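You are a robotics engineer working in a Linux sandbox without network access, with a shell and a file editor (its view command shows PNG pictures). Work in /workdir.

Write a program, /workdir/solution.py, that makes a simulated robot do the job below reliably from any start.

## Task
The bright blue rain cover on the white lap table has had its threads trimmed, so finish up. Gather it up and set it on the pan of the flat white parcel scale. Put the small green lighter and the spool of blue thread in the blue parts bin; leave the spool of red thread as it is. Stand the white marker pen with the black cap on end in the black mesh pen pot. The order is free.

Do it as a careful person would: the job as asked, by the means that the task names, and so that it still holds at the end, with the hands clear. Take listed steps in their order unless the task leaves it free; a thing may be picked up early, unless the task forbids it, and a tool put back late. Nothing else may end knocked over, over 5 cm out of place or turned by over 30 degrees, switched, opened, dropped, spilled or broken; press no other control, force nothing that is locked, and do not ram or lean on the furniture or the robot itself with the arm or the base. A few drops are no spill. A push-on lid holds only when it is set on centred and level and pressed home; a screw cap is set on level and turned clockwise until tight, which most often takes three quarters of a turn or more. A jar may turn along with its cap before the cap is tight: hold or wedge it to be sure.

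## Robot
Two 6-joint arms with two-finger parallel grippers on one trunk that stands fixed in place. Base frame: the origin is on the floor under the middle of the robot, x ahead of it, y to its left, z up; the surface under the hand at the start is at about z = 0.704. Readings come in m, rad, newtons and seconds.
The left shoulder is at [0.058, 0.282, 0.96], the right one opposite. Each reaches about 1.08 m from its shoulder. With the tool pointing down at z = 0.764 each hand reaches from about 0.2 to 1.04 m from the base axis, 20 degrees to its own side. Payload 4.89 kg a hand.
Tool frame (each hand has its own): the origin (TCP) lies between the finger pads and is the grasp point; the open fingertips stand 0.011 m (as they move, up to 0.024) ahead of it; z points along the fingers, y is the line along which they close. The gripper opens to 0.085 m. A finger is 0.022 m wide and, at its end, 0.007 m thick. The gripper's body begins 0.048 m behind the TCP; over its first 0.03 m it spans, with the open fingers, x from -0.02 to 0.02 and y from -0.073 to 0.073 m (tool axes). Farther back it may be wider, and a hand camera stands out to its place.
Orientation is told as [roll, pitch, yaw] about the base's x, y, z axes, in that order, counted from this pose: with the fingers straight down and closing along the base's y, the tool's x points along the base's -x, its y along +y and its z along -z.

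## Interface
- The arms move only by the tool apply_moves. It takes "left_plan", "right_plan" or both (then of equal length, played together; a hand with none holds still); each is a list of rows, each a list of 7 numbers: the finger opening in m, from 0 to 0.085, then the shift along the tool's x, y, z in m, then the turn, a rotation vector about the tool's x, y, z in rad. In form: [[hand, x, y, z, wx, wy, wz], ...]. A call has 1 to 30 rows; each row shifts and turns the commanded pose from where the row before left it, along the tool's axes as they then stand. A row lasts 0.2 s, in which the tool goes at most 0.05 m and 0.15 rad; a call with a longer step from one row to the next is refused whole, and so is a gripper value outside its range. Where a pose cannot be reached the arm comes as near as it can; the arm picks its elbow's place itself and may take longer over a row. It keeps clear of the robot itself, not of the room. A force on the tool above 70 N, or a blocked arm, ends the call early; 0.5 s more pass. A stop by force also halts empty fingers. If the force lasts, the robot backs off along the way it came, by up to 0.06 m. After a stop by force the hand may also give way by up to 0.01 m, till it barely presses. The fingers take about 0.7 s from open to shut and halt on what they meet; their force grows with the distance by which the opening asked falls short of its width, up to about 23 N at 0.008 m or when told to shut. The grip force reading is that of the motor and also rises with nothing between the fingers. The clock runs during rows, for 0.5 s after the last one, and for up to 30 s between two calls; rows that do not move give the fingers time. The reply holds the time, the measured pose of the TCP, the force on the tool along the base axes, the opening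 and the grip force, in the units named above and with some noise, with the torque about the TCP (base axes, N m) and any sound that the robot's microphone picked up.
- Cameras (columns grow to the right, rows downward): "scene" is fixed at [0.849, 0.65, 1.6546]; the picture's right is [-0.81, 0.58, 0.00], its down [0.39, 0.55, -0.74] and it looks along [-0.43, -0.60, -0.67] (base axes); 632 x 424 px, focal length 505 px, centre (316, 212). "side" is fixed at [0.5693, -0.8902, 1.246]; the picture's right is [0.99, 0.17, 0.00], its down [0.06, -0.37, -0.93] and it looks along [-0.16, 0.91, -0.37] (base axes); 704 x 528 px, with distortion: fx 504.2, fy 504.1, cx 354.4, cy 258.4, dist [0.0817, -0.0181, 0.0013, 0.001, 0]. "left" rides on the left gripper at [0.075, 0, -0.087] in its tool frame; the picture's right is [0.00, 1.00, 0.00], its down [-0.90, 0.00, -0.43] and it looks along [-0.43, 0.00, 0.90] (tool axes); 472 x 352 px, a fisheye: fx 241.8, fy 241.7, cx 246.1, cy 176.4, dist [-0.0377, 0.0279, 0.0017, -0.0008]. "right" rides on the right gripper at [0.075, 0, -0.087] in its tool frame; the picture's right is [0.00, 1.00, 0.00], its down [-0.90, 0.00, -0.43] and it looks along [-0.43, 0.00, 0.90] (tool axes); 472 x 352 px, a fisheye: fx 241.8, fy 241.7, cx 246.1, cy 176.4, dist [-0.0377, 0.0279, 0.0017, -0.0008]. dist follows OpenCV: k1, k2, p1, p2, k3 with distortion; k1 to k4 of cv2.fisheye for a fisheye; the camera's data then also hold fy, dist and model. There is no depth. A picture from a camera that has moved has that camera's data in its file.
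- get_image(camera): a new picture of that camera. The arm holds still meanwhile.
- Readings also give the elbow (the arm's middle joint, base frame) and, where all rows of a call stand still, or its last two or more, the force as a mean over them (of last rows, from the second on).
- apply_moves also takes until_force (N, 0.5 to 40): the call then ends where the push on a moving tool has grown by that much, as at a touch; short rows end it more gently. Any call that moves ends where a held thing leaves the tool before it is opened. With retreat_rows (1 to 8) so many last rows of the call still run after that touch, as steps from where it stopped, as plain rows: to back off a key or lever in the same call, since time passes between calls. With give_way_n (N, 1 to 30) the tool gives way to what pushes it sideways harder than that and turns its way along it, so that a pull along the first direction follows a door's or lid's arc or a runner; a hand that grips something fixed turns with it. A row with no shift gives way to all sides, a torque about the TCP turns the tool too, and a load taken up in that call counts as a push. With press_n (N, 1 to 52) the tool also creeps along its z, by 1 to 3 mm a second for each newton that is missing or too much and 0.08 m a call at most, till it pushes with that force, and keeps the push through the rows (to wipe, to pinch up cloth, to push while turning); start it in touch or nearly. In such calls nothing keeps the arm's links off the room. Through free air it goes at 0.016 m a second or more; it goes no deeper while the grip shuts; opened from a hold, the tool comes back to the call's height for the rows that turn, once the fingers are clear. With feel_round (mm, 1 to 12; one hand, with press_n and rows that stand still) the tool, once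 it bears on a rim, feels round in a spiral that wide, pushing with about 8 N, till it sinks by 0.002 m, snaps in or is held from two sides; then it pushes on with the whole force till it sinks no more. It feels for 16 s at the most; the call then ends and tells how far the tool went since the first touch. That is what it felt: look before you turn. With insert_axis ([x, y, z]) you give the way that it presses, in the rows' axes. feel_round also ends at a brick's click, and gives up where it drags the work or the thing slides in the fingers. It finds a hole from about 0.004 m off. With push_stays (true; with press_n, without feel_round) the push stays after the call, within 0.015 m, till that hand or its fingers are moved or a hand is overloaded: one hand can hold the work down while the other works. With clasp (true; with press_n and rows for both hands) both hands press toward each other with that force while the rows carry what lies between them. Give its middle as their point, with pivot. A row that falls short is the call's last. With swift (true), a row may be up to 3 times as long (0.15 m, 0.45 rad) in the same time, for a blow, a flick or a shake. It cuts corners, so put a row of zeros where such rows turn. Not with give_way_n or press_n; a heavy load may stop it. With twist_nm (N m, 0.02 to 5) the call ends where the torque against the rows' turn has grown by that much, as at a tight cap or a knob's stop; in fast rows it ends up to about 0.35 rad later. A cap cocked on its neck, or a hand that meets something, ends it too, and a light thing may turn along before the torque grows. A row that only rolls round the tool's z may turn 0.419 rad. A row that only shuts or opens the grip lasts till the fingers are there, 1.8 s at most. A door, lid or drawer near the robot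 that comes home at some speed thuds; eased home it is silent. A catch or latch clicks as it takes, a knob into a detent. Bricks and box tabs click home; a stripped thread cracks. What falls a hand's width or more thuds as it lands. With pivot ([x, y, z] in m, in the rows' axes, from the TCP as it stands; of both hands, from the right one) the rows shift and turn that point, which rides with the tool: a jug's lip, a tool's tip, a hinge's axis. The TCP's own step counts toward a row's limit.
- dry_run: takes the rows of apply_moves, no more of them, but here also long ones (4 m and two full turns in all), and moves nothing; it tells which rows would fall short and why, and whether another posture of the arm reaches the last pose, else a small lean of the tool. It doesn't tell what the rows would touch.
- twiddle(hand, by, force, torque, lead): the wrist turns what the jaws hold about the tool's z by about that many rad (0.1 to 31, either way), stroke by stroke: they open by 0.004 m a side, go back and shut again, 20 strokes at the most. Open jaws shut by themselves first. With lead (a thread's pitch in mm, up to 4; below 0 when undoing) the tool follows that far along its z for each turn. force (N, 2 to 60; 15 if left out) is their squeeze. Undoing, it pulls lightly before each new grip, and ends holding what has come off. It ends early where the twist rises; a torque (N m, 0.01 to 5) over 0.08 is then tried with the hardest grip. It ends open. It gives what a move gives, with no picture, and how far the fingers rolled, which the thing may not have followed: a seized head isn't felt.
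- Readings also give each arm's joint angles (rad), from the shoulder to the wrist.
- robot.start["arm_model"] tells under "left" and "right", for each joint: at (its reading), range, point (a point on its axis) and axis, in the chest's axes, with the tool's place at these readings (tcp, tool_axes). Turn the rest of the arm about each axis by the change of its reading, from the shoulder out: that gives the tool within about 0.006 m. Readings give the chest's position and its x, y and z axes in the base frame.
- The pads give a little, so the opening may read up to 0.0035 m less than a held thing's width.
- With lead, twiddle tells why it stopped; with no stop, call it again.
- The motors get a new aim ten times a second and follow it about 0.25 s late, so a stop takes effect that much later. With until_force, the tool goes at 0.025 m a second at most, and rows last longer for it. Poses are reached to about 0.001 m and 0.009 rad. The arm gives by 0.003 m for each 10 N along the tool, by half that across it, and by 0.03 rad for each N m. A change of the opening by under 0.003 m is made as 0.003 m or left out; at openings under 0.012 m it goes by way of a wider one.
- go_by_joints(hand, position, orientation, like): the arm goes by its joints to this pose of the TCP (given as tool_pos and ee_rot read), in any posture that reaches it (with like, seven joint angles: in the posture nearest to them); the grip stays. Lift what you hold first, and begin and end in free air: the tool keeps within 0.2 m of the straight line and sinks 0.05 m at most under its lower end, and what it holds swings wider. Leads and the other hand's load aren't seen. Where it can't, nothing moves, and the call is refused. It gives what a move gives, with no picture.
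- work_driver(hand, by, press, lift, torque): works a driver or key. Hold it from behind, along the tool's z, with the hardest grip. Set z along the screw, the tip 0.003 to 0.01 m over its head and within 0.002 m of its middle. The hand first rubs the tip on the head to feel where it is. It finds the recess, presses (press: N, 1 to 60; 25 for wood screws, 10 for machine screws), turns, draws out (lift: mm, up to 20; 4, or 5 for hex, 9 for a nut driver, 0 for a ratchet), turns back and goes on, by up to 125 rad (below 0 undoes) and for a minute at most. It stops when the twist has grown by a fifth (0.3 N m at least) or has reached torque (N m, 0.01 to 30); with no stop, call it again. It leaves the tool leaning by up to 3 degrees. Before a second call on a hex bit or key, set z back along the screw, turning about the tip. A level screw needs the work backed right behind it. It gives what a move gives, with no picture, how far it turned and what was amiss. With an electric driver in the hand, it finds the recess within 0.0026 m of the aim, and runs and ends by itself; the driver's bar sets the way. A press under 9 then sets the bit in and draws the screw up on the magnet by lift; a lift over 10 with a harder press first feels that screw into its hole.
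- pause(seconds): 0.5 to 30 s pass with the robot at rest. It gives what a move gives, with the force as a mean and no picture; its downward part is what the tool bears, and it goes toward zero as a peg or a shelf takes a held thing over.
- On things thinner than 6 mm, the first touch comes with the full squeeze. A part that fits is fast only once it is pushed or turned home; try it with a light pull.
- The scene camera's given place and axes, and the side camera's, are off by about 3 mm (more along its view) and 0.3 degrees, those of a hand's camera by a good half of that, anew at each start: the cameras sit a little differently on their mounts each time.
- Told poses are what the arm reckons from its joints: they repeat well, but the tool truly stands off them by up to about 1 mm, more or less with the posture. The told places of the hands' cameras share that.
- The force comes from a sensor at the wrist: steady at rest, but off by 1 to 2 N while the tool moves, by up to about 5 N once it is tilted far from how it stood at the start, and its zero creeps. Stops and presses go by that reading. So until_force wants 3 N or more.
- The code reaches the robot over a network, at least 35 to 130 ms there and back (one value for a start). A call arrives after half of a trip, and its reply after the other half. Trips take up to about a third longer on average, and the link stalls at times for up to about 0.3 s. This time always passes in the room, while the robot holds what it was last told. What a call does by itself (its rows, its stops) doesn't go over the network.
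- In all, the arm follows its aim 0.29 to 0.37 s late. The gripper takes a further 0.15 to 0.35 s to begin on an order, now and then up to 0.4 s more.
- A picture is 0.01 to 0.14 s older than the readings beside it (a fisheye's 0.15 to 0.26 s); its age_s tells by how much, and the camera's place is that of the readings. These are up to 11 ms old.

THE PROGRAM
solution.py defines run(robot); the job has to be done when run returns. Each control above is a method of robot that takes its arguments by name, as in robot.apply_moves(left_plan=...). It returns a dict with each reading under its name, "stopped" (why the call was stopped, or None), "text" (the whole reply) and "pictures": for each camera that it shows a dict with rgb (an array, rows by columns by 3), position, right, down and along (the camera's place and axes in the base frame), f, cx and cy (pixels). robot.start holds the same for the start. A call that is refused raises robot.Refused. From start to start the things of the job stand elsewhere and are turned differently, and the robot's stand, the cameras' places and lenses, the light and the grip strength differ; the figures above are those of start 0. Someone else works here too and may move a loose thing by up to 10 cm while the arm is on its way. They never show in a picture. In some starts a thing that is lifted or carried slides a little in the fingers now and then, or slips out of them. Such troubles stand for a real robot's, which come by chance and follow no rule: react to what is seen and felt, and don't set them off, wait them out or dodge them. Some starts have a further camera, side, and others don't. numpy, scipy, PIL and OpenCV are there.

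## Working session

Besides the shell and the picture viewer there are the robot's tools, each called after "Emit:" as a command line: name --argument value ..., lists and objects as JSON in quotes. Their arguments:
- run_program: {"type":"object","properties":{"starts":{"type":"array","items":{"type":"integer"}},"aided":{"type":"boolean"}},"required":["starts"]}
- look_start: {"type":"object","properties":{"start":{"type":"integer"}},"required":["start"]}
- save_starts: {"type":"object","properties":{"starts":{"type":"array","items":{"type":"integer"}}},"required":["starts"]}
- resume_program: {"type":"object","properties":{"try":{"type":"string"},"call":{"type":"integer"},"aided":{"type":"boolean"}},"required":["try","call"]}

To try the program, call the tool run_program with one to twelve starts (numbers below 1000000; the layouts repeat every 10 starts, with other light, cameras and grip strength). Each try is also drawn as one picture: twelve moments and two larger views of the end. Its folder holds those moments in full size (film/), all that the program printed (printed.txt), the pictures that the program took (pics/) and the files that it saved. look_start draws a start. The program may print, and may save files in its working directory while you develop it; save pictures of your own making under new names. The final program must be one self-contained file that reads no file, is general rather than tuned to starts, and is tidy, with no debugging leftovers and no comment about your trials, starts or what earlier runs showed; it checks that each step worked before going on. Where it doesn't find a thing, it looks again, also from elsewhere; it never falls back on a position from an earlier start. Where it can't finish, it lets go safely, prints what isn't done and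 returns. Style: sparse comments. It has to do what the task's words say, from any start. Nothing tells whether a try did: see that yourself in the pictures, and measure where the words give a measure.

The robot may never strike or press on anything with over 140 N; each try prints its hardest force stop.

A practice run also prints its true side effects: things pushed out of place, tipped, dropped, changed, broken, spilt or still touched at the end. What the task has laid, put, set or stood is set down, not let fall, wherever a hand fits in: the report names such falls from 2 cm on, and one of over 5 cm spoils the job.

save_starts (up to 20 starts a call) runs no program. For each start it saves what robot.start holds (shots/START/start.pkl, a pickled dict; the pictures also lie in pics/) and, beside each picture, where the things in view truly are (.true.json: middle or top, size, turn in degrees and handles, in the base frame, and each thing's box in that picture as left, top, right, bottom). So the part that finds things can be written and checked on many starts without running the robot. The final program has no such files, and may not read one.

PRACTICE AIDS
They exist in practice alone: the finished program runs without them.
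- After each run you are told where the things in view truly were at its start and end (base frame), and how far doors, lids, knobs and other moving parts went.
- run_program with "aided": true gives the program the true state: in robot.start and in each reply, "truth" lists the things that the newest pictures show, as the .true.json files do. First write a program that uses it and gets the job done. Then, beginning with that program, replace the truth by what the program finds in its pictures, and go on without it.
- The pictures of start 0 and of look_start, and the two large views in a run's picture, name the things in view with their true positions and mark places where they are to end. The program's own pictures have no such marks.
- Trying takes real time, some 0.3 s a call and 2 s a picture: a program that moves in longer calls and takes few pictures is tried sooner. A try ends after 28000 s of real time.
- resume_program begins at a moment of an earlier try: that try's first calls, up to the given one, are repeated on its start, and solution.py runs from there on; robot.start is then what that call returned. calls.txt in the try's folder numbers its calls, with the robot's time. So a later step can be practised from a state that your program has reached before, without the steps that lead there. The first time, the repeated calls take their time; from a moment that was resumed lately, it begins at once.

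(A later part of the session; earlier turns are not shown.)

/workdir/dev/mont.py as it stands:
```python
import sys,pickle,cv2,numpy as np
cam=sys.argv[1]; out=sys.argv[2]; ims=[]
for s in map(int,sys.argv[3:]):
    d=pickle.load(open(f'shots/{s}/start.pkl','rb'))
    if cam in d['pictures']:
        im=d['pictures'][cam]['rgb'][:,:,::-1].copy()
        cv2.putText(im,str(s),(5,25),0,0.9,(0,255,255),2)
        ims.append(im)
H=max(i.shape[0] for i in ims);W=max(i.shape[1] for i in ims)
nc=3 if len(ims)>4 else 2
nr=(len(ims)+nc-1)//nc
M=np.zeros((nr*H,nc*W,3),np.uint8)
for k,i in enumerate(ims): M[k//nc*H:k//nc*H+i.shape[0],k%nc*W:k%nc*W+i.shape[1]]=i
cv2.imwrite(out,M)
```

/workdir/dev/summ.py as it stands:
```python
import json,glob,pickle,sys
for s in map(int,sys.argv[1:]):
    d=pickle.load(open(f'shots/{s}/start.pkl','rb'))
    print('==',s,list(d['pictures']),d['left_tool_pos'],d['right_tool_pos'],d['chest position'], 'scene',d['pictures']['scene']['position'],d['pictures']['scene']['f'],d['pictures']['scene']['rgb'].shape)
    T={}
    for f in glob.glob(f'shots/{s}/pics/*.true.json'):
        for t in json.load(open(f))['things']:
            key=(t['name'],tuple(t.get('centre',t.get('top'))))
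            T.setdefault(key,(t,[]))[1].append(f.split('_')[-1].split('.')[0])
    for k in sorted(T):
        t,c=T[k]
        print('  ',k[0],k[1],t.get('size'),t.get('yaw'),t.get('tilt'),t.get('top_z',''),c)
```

View /workdir/dev/m1.png

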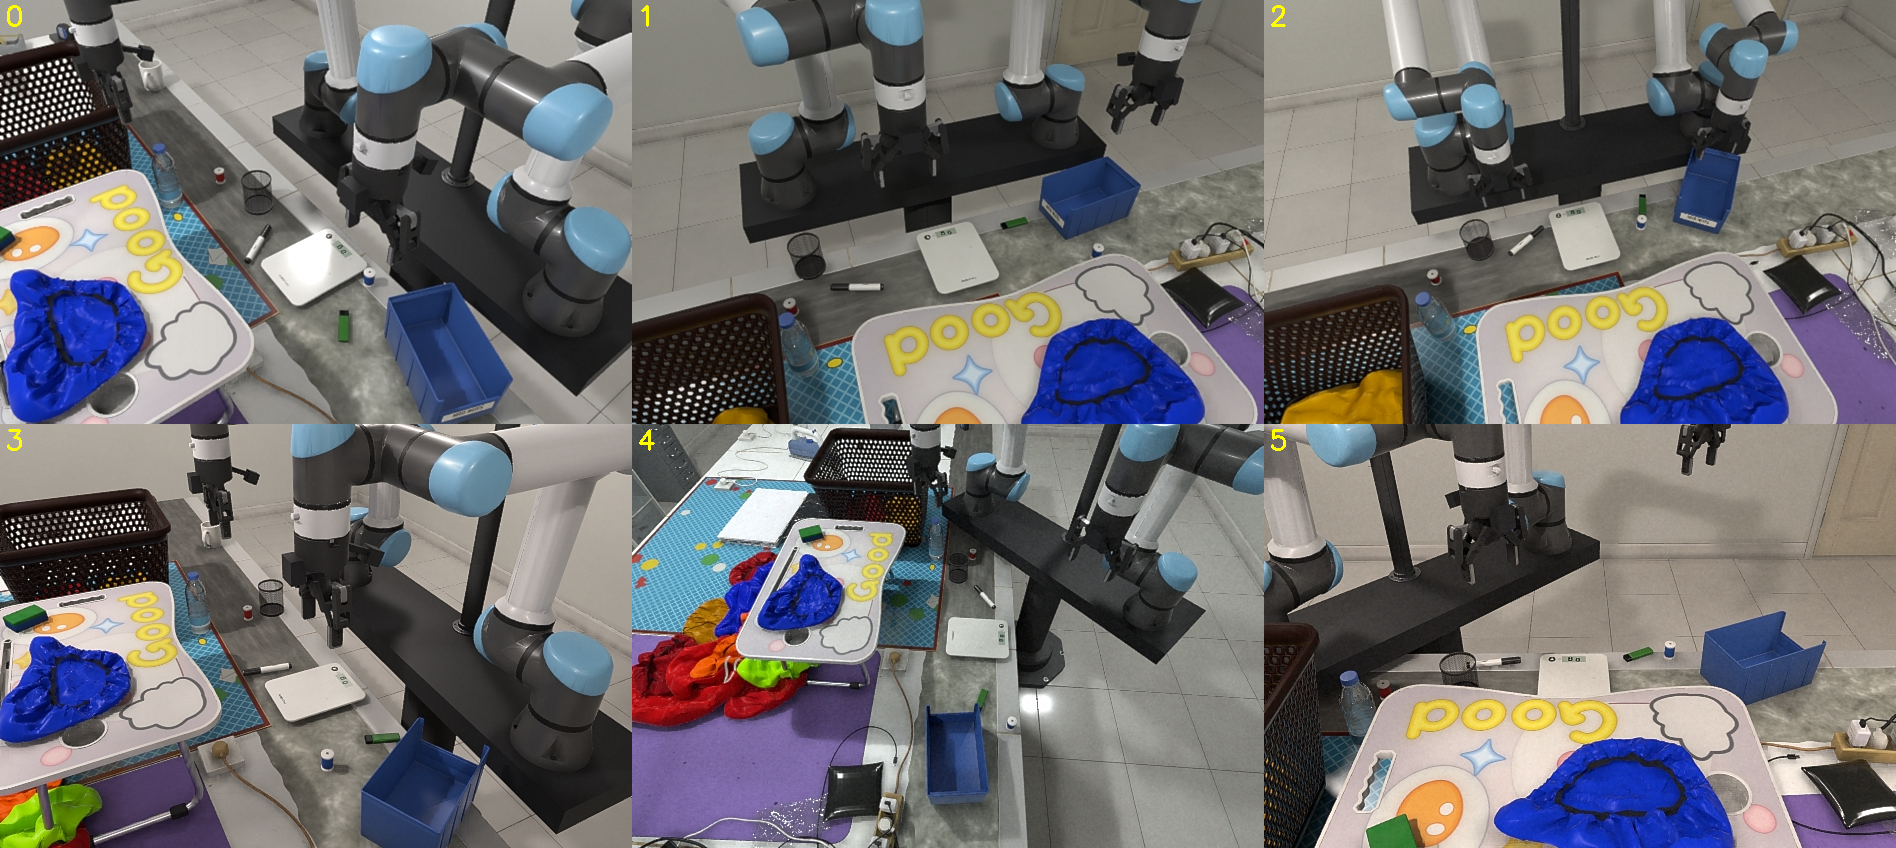

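View /workdir/dev/m2.png

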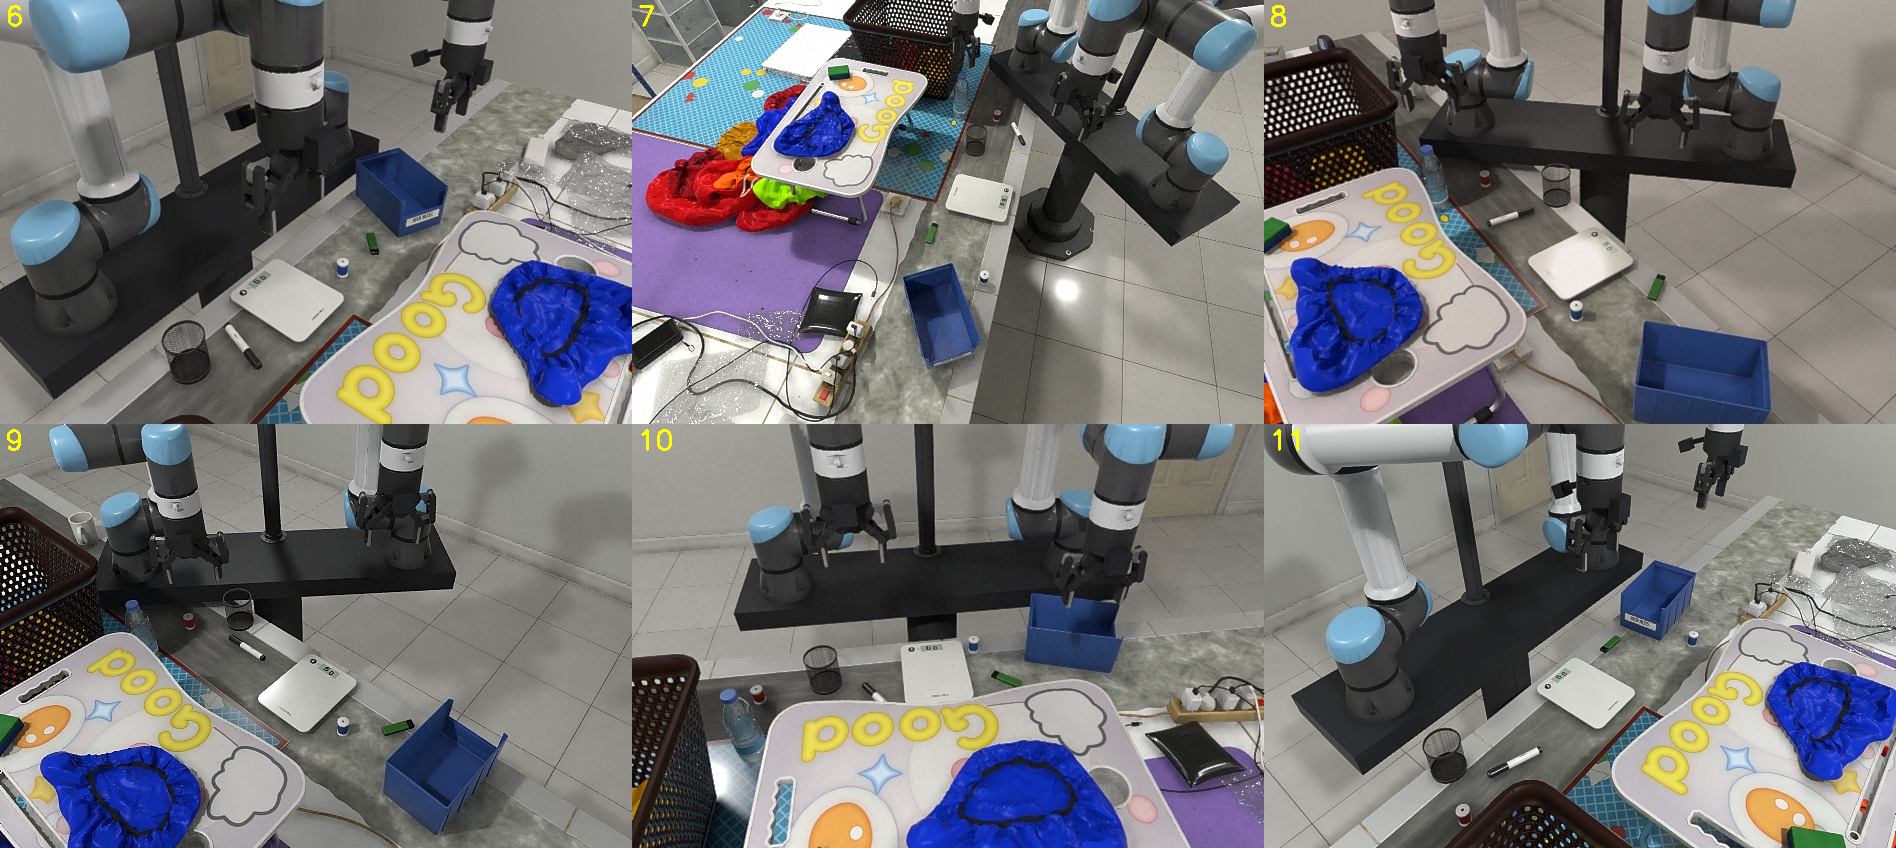

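```bash
cd /workdir && python3 dev/mont.py side dev/m1.png 1 2 3 4 5 6 ; python3 dev/mont.py left dev/m2.png 1 2 3 4 5 6 7 8 9;  python3 dev/mont.py right dev/m3.png 1 2 3 4 5 6 7 8 9; python3 dev/summ.py 12 13 14 15 16 17 18 19 | grep ==
```

```text
== 12 ['scene', 'right', 'left', 'side'] [0.3275, 0.2858, 0.9646] [0.327, -0.286, 0.9641] [0.0001, 0.0001, 0.9602] scene [ 1.0692 -0.4228  1.6017] 492.0 (424, 632, 3)
== 13 ['scene', 'right', 'left', 'side'] [0.5153, 0.2208, 1.1258] [0.5405, -0.1475, 1.1279] [-0.0001, -0.0001, 0.9601] scene [ 1.3639 -0.6002  1.9207] 582.5 (424, 632, 3)
== 14 ['scene', 'right', 'left', 'side'] [0.5528, 0.2833, 1.1167] [0.4623, -0.1068, 1.1744] [-0.0, 0.0, 0.9599] scene [ 1.4483 -0.0555  1.6501] 571.8 (424, 632, 3)
== 15 ['scene', 'right', 'left', 'side'] [0.5541, 0.3108, 1.151] [0.4631, -0.101, 1.1808] [0.0001, -0.0001, 0.96] scene [1.1587 0.7027 1.5648] 374.1 (424, 632, 3)
== 16 ['scene', 'right', 'left', 'side'] [0.5293, 0.1855, 1.198] [0.499, -0.2556, 1.169] [-0.0, 0.0, 0.9599] scene [1.3499 0.3591 1.957 ] 582.5 (424, 632, 3)
== 17 ['scene', 'right', 'left', 'side'] [0.5525, 0.3006, 1.208] [0.5676, -0.1924, 1.0976] [-0.0002, 0.0001, 0.9599] scene [ 0.8508 -0.7647  1.8232] 522.3 (424, 632, 3)
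== 18 ['scene', 'right', 'left', 'side'] [0.509, 0.2352, 1.1618] [0.5051, -0.2433, 1.1352] [-0.0002, 0.0002, 0.96] scene [0.8642 0.9038 1.4878] 440.9 (424, 632, 3)
== 19 ['scene', 'right', 'left', 'side'] [0.6097, 0.2765, 1.1328] [0.5449, -0.1316, 1.1472] [0.0001, -0.0, 0.9601] scene [1.4028 0.0797 1.6783] 542.9 (424, 632, 3)
```

View /workdir/dev/m1.png

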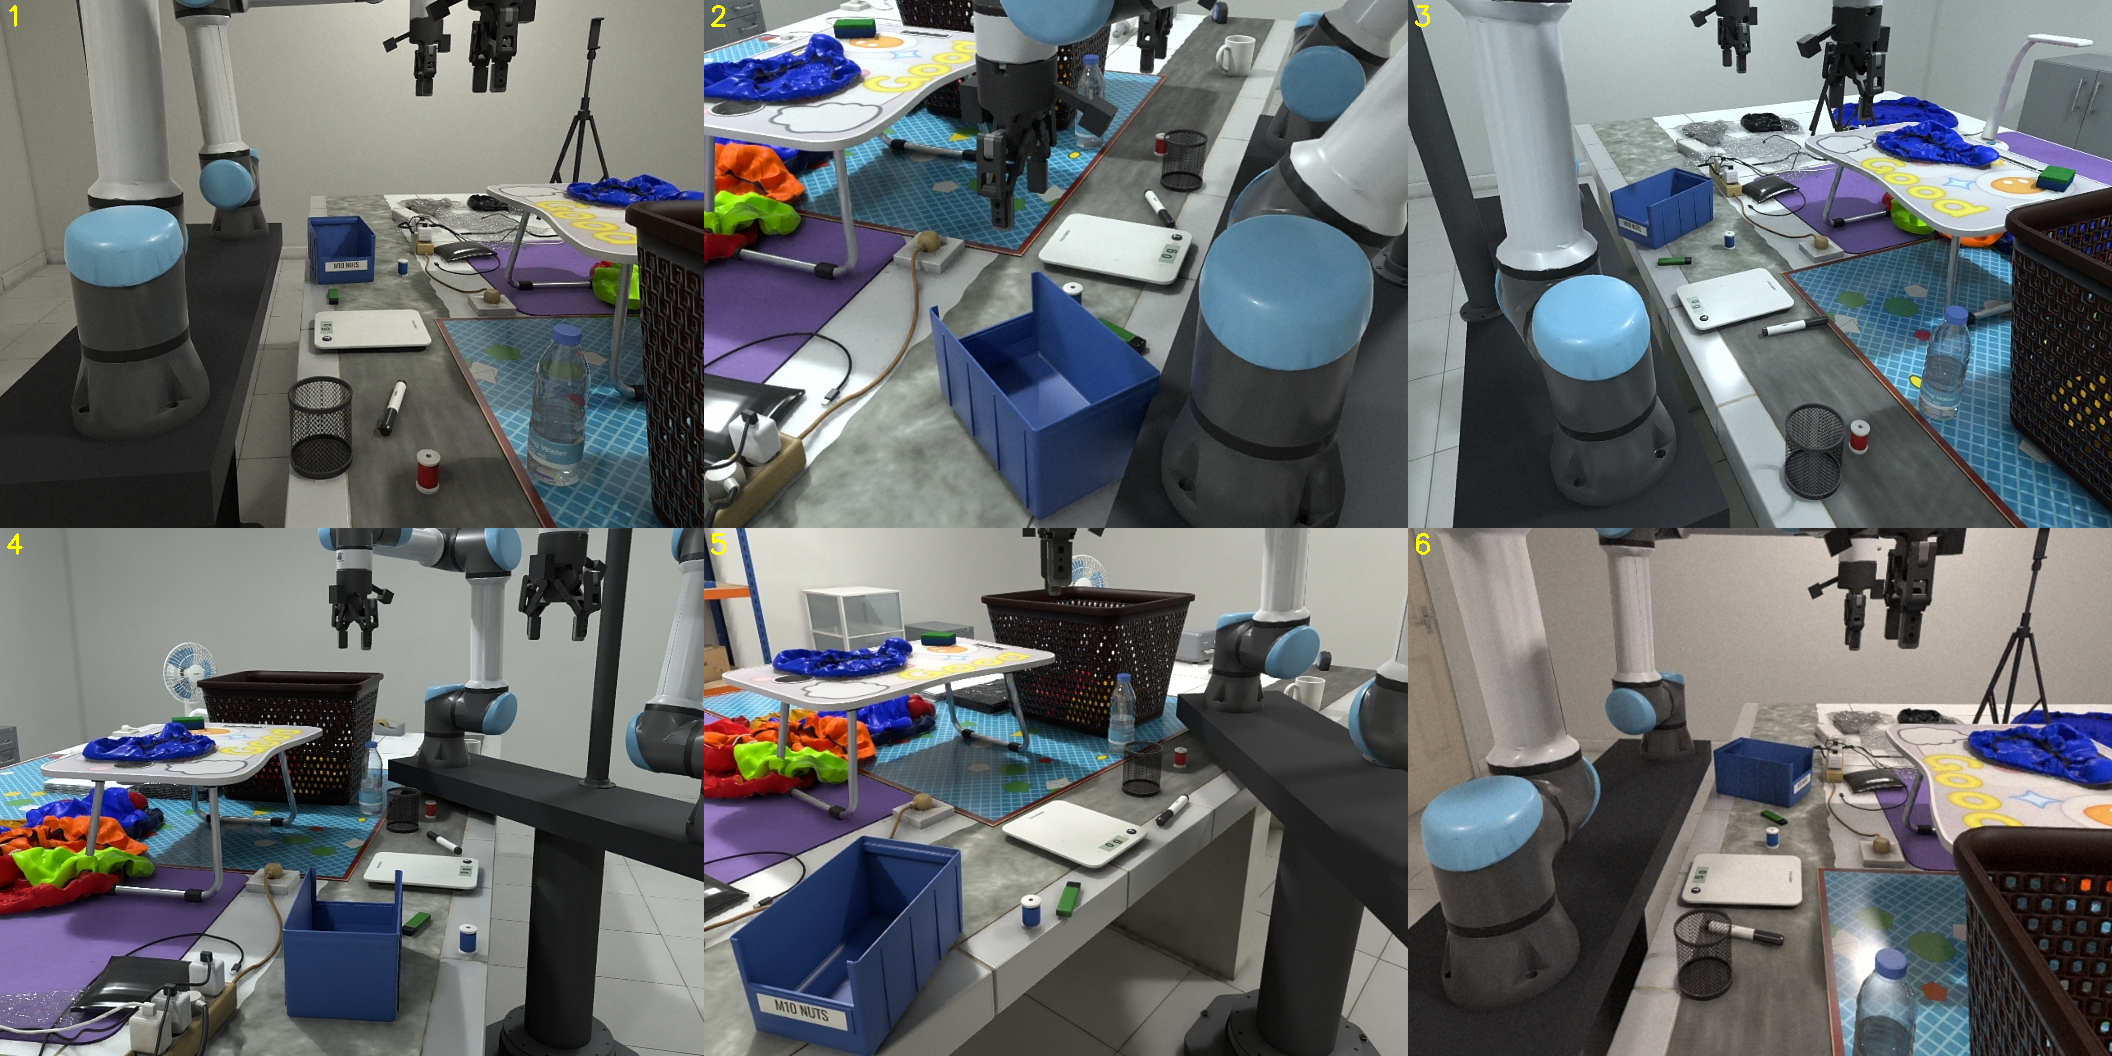

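View /workdir/dev/m2.png

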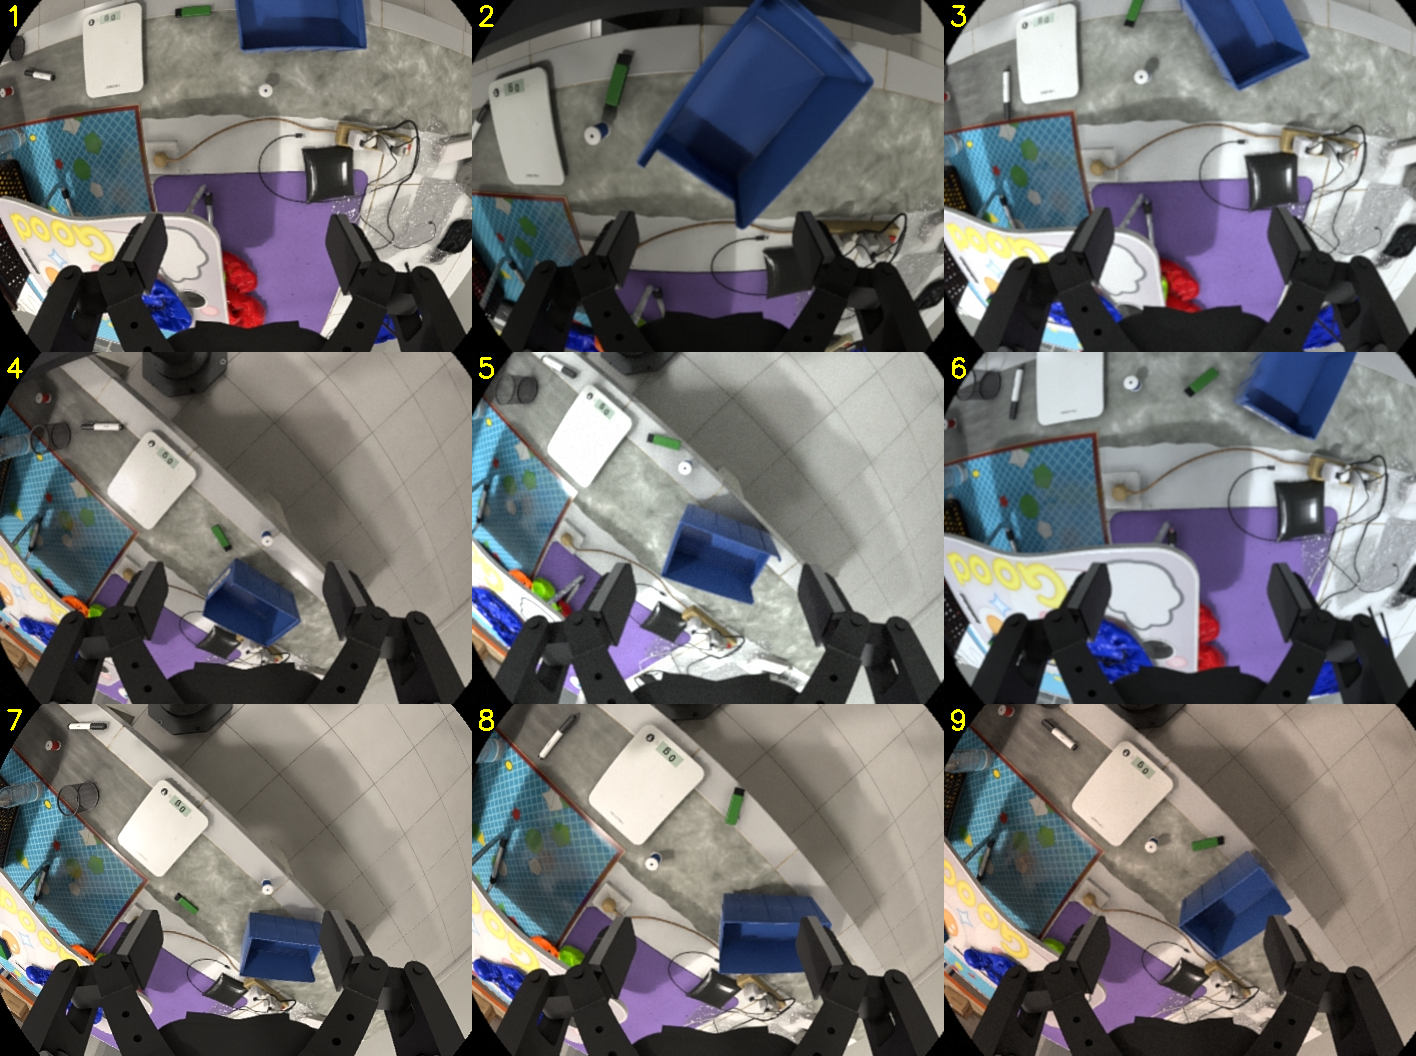

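View /workdir/dev/m3.png

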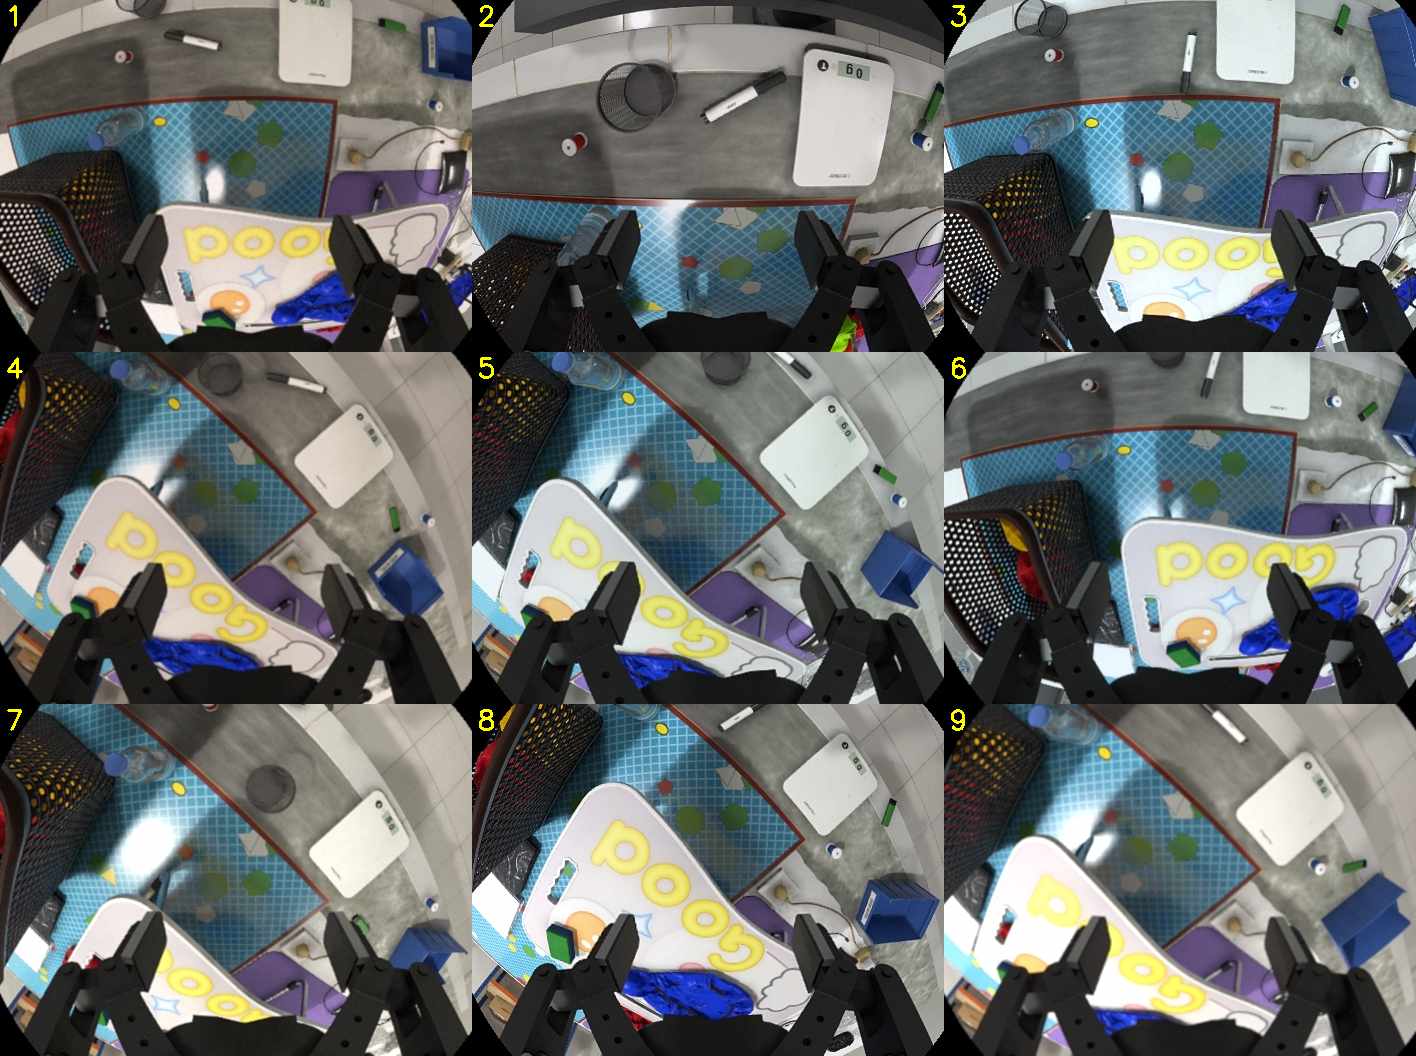

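Emit:
look_start --start 7

```text
time: 0.0
left_tool_pos: [0.5324, 0.2874, 1.2043]
left_ee_rot: [-0.002, 0.002, 0.0]
left_wrist_force: [0.0, 0.0, 0.0]
left_torque: [0.0, 0.0, 0.0]
left_grip_width: 0.0853
left_finger_force: 0.0
left_joint angles: [-0.003, -0.035, 0.0, 1.449, 1.412, 1.569, -0.003]
left_elbow: [0.0449, 0.4131, 1.3849]
right_tool_pos: [0.5257, -0.1944, 1.101]
right_ee_rot: [0.0, -0.002, 0.0]
right_wrist_force: [0.0, 0.0, 0.0]
right_torque: [0.0, 0.0, 0.0]
right_grip_width: 0.0853
right_finger_force: 0.0
right_joint angles: [0.188, 0.023, 0.0, 1.656, 1.681, 1.571, 0.188]
right_elbow: [0.0679, -0.4108, 1.3849]
chest position: [-0.0, -0.0001, 0.9599]
chest axes: [[1.0, 0.0, 0.0], [0.0, 1.0, 0.0], [0.0, 0.0, 1.0]]
pictures: runs/002_start7/pics/000_scene.png, runs/002_start7/pics/000_right.png, runs/002_start7/pics/000_left.png, runs/002_start7/pics/000_side.png
```

```bash
cd /workdir && cat > dev/base.py <<'E'
import numpy as np, cv2, pickle
from scipy.spatial.transform import Rotation as Rot
R0=np.diag([-1.,1,-1])
UP=np.array([0,0,1.])
def rot_of(rpy): return Rot.from_euler('xyz',rpy).as_matrix()@R0
def rpy_of(R): return Rot.from_matrix(R@R0).as_euler('xyz')
def turn(v): return Rot.from_rotvec(v).as_matrix()
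def down(yaw,lean=0,az=0):
    # fingertips lean toward azimuth az
    return turn(lean*np.array([np.sin(az),-np.cos(az),0]))@turn([0,0,yaw])@R0
class Bot:
    def __init__(s,robot):
        s.r=robot; s.s=robot.start; s.grip={h:min(0.085,s.s[h+'_grip_width']) for h in('left','right')}; s.n=0; s.truth=s.s.get('truth')
    def upd(s,o):
        s.s=o
        if o.get('truth'): s.truth=o['truth']
        return o
    def pose(s,h): return np.array(s.s[h+'_tool_pos']),rot_of(s.s[h+'_ee_rot'])
    def rows(s,h,way,step=0.04,ang=0.12,grip=None):
        p,R=s.pose(h); rows=[]
        g=s.grip[h] if grip is None else grip
        for q,S in way:
            q=np.array(q,float); S=R if S is None else S
            w=Rot.from_matrix(R.T@S).as_rotvec()
            n=int(max(1,np.ceil(np.linalg.norm(q-p)/step),np.ceil(np.linalg.norm(w)/ang)))
            for i in range(n):
                Ri=R@turn(w*i/n)
                rows.append([g,*map(float,Ri.T@(q-p)/n),*map(float,w/n)])
            p,R=q,S
        return rows
    def go(s,h,way,step=0.04,ang=0.12,grip=None,**k):
        rows=s.rows(h,way,step,ang,grip)
        if grip is not None: s.grip[h]=grip
        for i in range(0,len(rows),30):
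            o=s.upd(s.r.apply_moves(**{h+'_plan':rows[i:i+30]},**k))
            if o['stopped']: print('STOP',o['stopped']); break
        p,R=s.pose(h)
        print(h,'t',o['time'],'pos',p,'err',np.round(p-way[-1][0],4),'F',o[h+'_wrist_force'],'w',o[h+'_grip_width'],o[h+'_finger_force'],list(o.get('pictures',{})))
        return o
    def fingers(s,h,g,n=1,**k):
        s.grip[h]=g
        o=s.upd(s.r.apply_moves(**{h+'_plan':[[g,0,0,0,0,0,0]]*n},**k))
        print(h,'grip',g,'->',o[h+'_grip_width'],o[h+'_finger_force'],'F',o[h+'_wrist_force'],o[h+'_tool_pos'],o['stopped'])
        return o
    def pic(s,cam,name=None):
        o=s.r.get_image(camera=cam)
        if o.get('truth'): s.truth=o['truth']
        p=o['pictures'][cam]
        if name: pickle.dump((p,o.get('truth')),open(name+'.pkl','wb'))
        return p
    def thing(s,name):
        return [t for t in s.truth if t['name']==name]
E
cat > dev/e1.py <<'E'
def run(robot):
    b=Bot(robot)
    print(type(robot),[a for a in dir(robot) if not a.startswith('_')])
    c=np.array(b.thing('bright blue rain cover')[0]['centre']); pan=np.array(b.thing('parcel scale pan')[0]['top'])
    h='right'
    o=b.go('left',[((0.45,0.35,1.15),down(-np.pi/2,0.5,-np.pi/2))])
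    print(o['text']); print(o.keys())
    R=down(0,0.25,0.3)
    g=c+[-0.01,0,0]
    rows=b.rows(h,[(g+[-0.03,0,0.14],R),(g+[0,0,0.0],R)])
    d=robot.dry_run(right_plan=rows); print(d)
    d=robot.dry_run(right_plan=[[0.085,-0.6,0,0,0,0,0]]); print(d)
    b.go(h,[(g+[-0.06,0,0.14],R)])
    b.pic('right','a0')
    b.go(h,[(g+[0,0,0.04],R)])
    o=b.go(h,[(g+[0,0,-0.005],R)],until_force=4); print(o['text'])
    b.pic('right','a1')
    p,_=b.pose(h)
    b.go(h,[((p[0],p[1],0.95+0.027),R)])
    b.fingers(h,0.0,2)
    b.pic('right','a2')
    b.go(h,[(g+[-0.05,0,0.1],R),(g+[-0.15,0,0.22],R)],step=0.025)
    b.pic('left','a3');b.pic('scene','a4');b.pic('side','a5');print(b.thing('bright blue rain cover'))
    R=down(0)
    b.go(h,[((pan[0]+0.1,pan[1],1.18),R),(pan+[0,0,0.25],R)],step=0.03)
    b.go('left',[((0.42,0.33,0.98),down(-np.pi/2,0.6,-np.pi/2))])
    b.pic('left','a6');print(b.thing('bright blue rain cover'))
    b.go(h,[(pan+[0,0,0.1],R)],step=0.015)
    b.pic('left','a7');print(b.thing('bright blue rain cover'))
    b.go(h,[(pan+[0,0,0.05],R)],step=0.015)
    b.pic('left','a8');print(b.thing('bright blue rain cover'))
    b.fingers(h,0.06,2)
    b.go(h,[(pan+[0,0,0.25],R)],step=0.03)
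    b.pic('left','a9');b.pic('right','a10');print(b.thing('bright blue rain cover'))
E
cat dev/base.py dev/e1.py > solution.py
```

```text
(no output)
```

Emit:
run_program --starts '[6]' --aided true

```text
start 6: the program ran to its end; ended at 32 s after 26 calls; force stops 0; side effects: none; picture: runs/003_start6/film.png
truly, at the start (base frame, m): marker pen middle [0.332, -0.239, 0.709], turned -15.0 degrees; pen pot middle [0.284, -0.337, 0.749], turned 84.0 degrees; thread spool middle [0.368, 0.072, 0.721], turned 167.0 degrees; parts bin middle [0.333, 0.387, 0.762], turned 65.0 degrees; thread lighter middle [0.367, 0.209, 0.706], turned 133.0 degrees; bright blue rain cover middle [0.844, -0.017, 0.96], its own corners (two of the hem, then the upper outer ends) [[0.759, 0.069, 0.967], [0.753, -0.068, 0.959], [0.904, -0.17, 0.971], [0.949, 0.097, 0.959]], the middle of its top edge [0.933, -0.033, 0.953], 90% lying open; parcel scale pan top [0.338, -0.08, 0.718], turned -90.0 degrees; bottle cap middle [0.508, -0.508, 0.891], turned 110.0 degrees; lap table middle [0.802, -0.101, 0.931], turned -90.0 degrees; mains cord middle [0.541, 0.256, 0.708]; mains plug middle [0.6, 0.035, 0.725], turned -90.0 degrees; scouring sponge middle [0.918, -0.299, 0.963]; left folding leg middle [0.8, 0.132, 0.774], turned to -0.0 degrees (shut 0.0, open 96.0)
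truly, at the end (base frame, m): marker pen middle [0.332, -0.239, 0.709], turned -15.0 degrees; pen pot middle [0.284, -0.337, 0.749], turned 84.0 degrees; thread spool middle [0.368, 0.072, 0.721], turned 167.0 degrees; parts bin middle [0.333, 0.387, 0.762], turned 65.0 degrees; thread lighter middle [0.367, 0.209, 0.706], turned 133.0 degrees; bright blue rain cover middle [0.333, -0.075, 0.743], its own corners (two of the hem, then the upper outer ends) [[0.274, -0.018, 0.721], [0.28, -0.137, 0.725], [0.373, -0.124, 0.718], [0.404, -0.04, 0.72]], the middle of its top edge [0.409, -0.039, 0.757], 39% lying open; parcel scale pan top [0.338, -0.08, 0.718], turned -90.0 degrees; parcel scale middle [0.32, -0.08, 0.709], turned -90.0 degrees; parcel scale tare button middle [0.234, -0.135, 0.719], slid to -0.0 (shut 0.0, open 0.002); USB charger middle [0.536, 0.495, 0.748], turned -95.0 degrees; mains cord middle [0.541, 0.256, 0.708]; USB connector middle [0.548, 0.372, 0.703], turned 90.0 degrees; white extension plug middle [0.54, 0.538, 0.73], turned -95.0 degrees; USB charger middle [0.544, 0.581, 0.748], turned -95.0 degrees; packed parcel middle [0.643, 0.457, 0.717]; mains plug middle [0.6, 0.035, 0.725], turned -90.0 degrees
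truly, parts that move: left folding leg turns from 0 (shut) to 96 (open) degrees: -0 at the start, -0 to -0 on the way, -0 at the end; right folding leg turns from 0 (shut) to 96 (open) degrees: -0 at the start, -0 to -0 on the way, -0 at the end; parcel scale tare button slides from 0 (shut) to 2 (open) mm: -0 at the start, -0 to -0 on the way, -0 at the end
ght t 17.2 pos [ 0.6854 -0.0176  1.1803] err [ 0.0014 -0.0006  0.0003] F [0.8, -0.2, -0.8] w 0.0015 31.9 []
[{'name': 'bright blue rain cover', 'centre': [0.694, -0.017, 1.106], 'corners': [[0.751, -0.043, 1.043], [0.774, 0.049, 1.14], [0.601, 0.008, 1.114], [0.645, -0.078, 1.126]], 'top_z': 1.174, 'own_corners': [[0.619, 0.01, 1.076], [0.645, -0.078, 1.126], [0.744, -0.03, 1.019], [0.762, 0.033, 1.042]], 'lies_open': 0.28, 'neck': [0.76, 0.027, 1.149]}]
right t 21.7 pos [ 0.3381 -0.0802  0.9678] err [ 0.0001 -0.0002 -0.0002] F [0.7, 0.2, 0.1] w 0.0015 31.8 []
left t 23.4 pos [0.4193 0.3298 0.9792] err [-0.0007 -0.0002 -0.0008] F [-0.5, -1.3, 0.0] w 0.0852 0.0 []
[{'name': 'bright blue rain cover', 'centre': [0.339, -0.081, 0.89], 'corners': [[0.433, -0.032, 0.913], [0.275, -0.026, 0.903], [0.276, -0.125, 0.915], [0.377, -0.118, 0.823]], 'top_z': 0.962, 'own_corners': [[0.297, -0.036, 0.864], [0.272, -0.118, 0.914], [0.37, -0.104, 0.799], [0.407, -0.049, 0.818]], 'lies_open': 0.26, 'neck': [0.416, -0.05, 0.924]}]
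right t 26.3 pos [ 0.3371 -0.0799  0.8181] err [-0.0009  0.0001  0.0001] F [0.4, -0.1, 0.8] w 0.0015 31.6 []
[{'name': 'bright blue rain cover', 'centre': [0.338, -0.077, 0.761], 'corners': [[0.39, -0.113, 0.741], [0.426, -0.015, 0.784], [0.255, -0.038, 0.76], [0.295, -0.14, 0.765]], 'top_z': 0.815, 'own_corners': [[0.286, -0.03, 0.728], [0.283, -0.128, 0.761], [0.37, -0.109, 0.718], [0.403, -0.043, 0.718]], 'lies_open': 0.32, 'neck': [0.415, -0.042, 0.787]}]
right t 27.9 pos [ 0.338  -0.0795  0.7671] err [ 0.      0.0005 -0.0009] F [0.6, 0.2, -0.2] w 0.0015 31.4 []
[{'name': 'bright blue rain cover', 'centre': [0.335, -0.075, 0.743], 'corners': [[0.408, -0.087, 0.753], [0.412, -0.016, 0.777], [0.265, -0.018, 0.726], [0.292, -0.134, 0.733]], 'top_z': 0.796, 'own_corners': [[0.286, -0.024, 0.72], [0.287, -0.129, 0.728], [0.371, -0.11, 0.718], [0.403, -0.042, 0.72]], 'lies_open': 0.34, 'neck': [0.407, -0.045, 0.77]}]
right grip 0.06 -> 0.0603 0.0 F [0.4, 0.1, -0.1] [0.338, -0.0795, 0.7672] None
right t 32.1 pos [ 0.3378 -0.0801  0.9688] err [-0.0002 -0.0001  0.0008] F [0.0, -0.2, 0.2] w 0.0603 0.1 []
[{'name': 'bright blue rain cover', 'centre': [0.333, -0.075, 0.743], 'corners': [[0.391, -0.12, 0.741], [0.416, -0.008, 0.76], [0.258, -0.016, 0.722], [0.295, -0.151, 0.741]], 'top_z': 0.791, 'own_corners': [[0.274, -0.018, 0.721], [0.28, -0.137, 0.725], [0.373, -0.124, 0.718], [0.404, -0.04, 0.72]], 'lies_open': 0.39, 'neck': [0.409, -0.039, 0.757]}]
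```

```bash
cd /workdir; ls runs/003_start6 runs/003_start6/pics | head -60; head -c 4500 runs/003_start6/printed.txt; cat runs/003_start6/calls.txt | cut -c1-150 | head -8
```

```text
runs/003_start6:
a0.pkl
a1.pkl
a10.pkl
a2.pkl
a3.pkl
a4.pkl
a5.pkl
a6.pkl
a7.pkl
a8.pkl
a9.pkl
calls.txt
film
film.png
pics
printed.txt
solution.py

runs/003_start6/pics:
000_left.json
000_left.png
000_right.json
000_right.png
000_scene.json
000_scene.png
000_side.json
000_side.png
006_right.json
006_right.png
009_right.json
009_right.png
013_right.json
013_right.png
016_left.json
016_left.png
017_scene.json
017_scene.png
018_side.json
018_side.png
022_left.json
022_left.png
024_left.json
024_left.png
026_left.json
026_left.png
030_left.json
030_left.png
031_right.json
031_right.png
<class '__main__.Robot'> ['Refused', 'start']
left t 3.5 pos [0.4496 0.3499 1.1498] err [-0.0004 -0.0001 -0.0002] F [-0.3, -0.6, -0.7] w 0.0852 0.0 []
time: 3.5
left_tool_pos: [0.4496, 0.3499, 1.1498]
left_ee_rot: [0.004, -0.501, -1.576]
left_wrist_force: [-0.3, -0.6, -0.7]
left_torque: [0.05, -0.04, 0.07]
left_grip_width: 0.0852
left_finger_force: 0.0
left_joint angles: [-0.468, -0.288, 0.0, 1.812, 1.285, 1.127, -2.096]
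left_elbow: [-0.0449, 0.359, 1.3669]
right_tool_pos: [0.5315, -0.2859, 1.1904]
right_ee_rot: [0.0, 0.0, 0.0]
right_wrist_force: [0.5, -0.3, 0.2]
right_torque: [0.03, 0.06, -0.01]
right_grip_width: 0.0852
right_finger_force: 0.1
right_joint angles: [0.0, -0.042, 0.0, 1.491, 1.449, 1.571, 0.002]
right_elbow: [0.042, -0.4129, 1.385]
left joints allow a turn about the tool's z of: [0.873, -5.061]
chest position: [0.0002, -0.0001, 0.9598]
chest axes: [[1.0, 0.0, -0.0001], [0.0, 1.0, 0.0], [0.0001, 0.0, 1.0]]
dict_keys(['stopped', 'text', 'time', 'left_tool_pos', 'left_ee_rot', 'left_wrist_force', 'left_torque', 'left_grip_width', 'left_finger_force', 'left_joint angles', 'left_elbow', 'right_tool_pos', 'right_ee_rot', 'right_wrist_force', 'right_torque', 'right_grip_width', 'right_finger_force', 'right_joint angles', 'right_elbow', "left joints allow a turn about the tool's z of", 'chest position', 'chest axes', 'truth', 'pictures'])
{'stopped': None, 'text': 'every row is in reach', 'every row is in reach': '', 'truth': [{'name': 'marker pen', 'centre': [0.332, -0.239, 0.709], 'size': [0.135, 0.02, 0.018], 'yaw': -15.0, 'tilt': 0, 'foot_top_z': [0.7, 0.718]}, {'name': 'pen pot', 'centre': [0.284, -0.337, 0.749], 'size': [0.08, 0.08, 0.098], 'yaw': 84.0, 'tilt': 0, 'foot_top_z': [0.7, 0.798]}, {'name': 'thread spool', 'centre': [0.368, 0.072, 0.721], 'size': [0.028, 0.028, 0.043], 'yaw': 167.0, 'tilt': 0, 'foot_top_z': [0.7, 0.743]}, {'name': 'parts bin', 'centre': [0.333, 0.387, 0.762], 'size': [0.15, 0.235, 0.125], 'yaw': 65.0, 'tilt': 0, 'foot_top_z': [0.7, 0.825], 'handles': [[0.437, 0.338, 0.765]]}, {'name': 'thread lighter', 'centre': [0.367, 0.209, 0.706], 'size': [0.081, 0.024, 0.012], 'yaw': 133.0, 'tilt': 0, 'foot_top_z': [0.7, 0.712]}, {'name': 'bright blue rain cover',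 'centre': [0.844, -0.017, 0.96], 'corners': [[0.949, 0.097, 0.959], [0.773, 0.085, 0.956], [0.748, -0.061, 0.958], [0.898, -0.177, 0.972]], 'top_z': 0.986, 'own_corners': [[0.759, 0.069, 0.967], [0.753, -0.068, 0.959], [0.904, -0.17, 0.971], [0.949, 0.097, 0.959]], 'lies_open': 0.9, 'neck': [0.933, -0.033, 0.953]}, {'name': 'parcel scale pan', 'top': [0.338, -0.08, 0.718], 'size': [0.146, 0.14], 'yaw': -90.0}, {'name': 'bottle cap', 'centre': [0.508, -0.508, 0.891], 'size': [0.031, 0.031, 0.013], 'yaw': 110.0, 'tilt': 0, 'foot_top_z': [0.884, 0.897]}, {'name': 'lap table', 'centre': [0.802, -0.101, 0.931], 'size': [0.6, 0.403, 0.038], 'yaw': -90.0, 'tilt': 0, 'foot_top_z': [0.912, 0.95]}, {'name': 'USB charger', 'centre': [0.536, 0.495, 0.748], 'size': [0.027, 0.04, 0.086], 'yaw': -95.0, 'tilt': 0, 'foot_top_z': [0.706, 0.791]}, {'name': 'scouring sponge', 'centre': [0.918, -0.299, 0.963], 'corners': [[0.961, -0.303, 0.964], [0.938, -0.261, 0.964], [0.876, -0.294, 0.964], [0.899, -0.336, 0.964]], 'top_z': 0.976}], 'pictures': {}}
{'stopped': None, 'text': 'right hand would fall short: row 1 (row 1: joint 3 at its end (1 is at the shoulder); short by 0.302 m and 0.0 rad; no clear posture reaches the last pose from here)', 'right hand would fall short': 'row 1 (row 1: joint 3 at its end (1 is at the shoulder); short by 0.302 m and 0.0 rad; no clear posture reaches the last pose from here)', 'truth': [{'name': 'marker pen', 'centre': [0.332, -0.239, 0.709], 'size': [0.135, 0.02, 0.018], 'yaw': -15.0, 'tilt': 0, 'foot_top_z': [0.7, 0.718]}, {'name': 'pen pot', 'centre': [0.284, -0.337, 0.749], 'size': [0.08, 0.08, 0.098], 'yaw': 84.0, 'tilt': 0, 'foot_top_z': [0.7, 0.798]}, {'name': 'thread spool', 'centre': [0.368, 0.072, 0.721], 'size': [0.028, 0.028, 0.043], 'yaw': 167.0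, 'tilt': 0, 'foot_top_z': [0.7, 0.743]}, {'name': 'parts bin', 'centre': [0.333, 0.387, 0.762], 'size': [0.15, 0.235, 0.125], 'yaw': 65.0, 'tilt': 0, 'foot_top_z': [0.7, 0.825], 'handles': [[0.437, 0.338, 0.765]]}, {'name': 'thread lighter', 'centre': [0.367, 0.209, 0.706], 'size': [0.081, 0.024, 0.012], 'yaw': 133.0, 'tilt': 0, 'foot_top_z': [0.7, 0.712]}, {'name': 'bright blue rain cover', 'centre': [0.844, -0.017, 0.96], 'corners': [[0.949, 0.097, 0.959], [0.71 3.5 s apply_moves
2 3.6 s dry_run
3 3.8 s dry_run
4 6.5 s apply_moves
5 6.6 s get_image
6 8.1 s apply_moves
7 10.4 s apply_moves
8 10.7 s get_image
```

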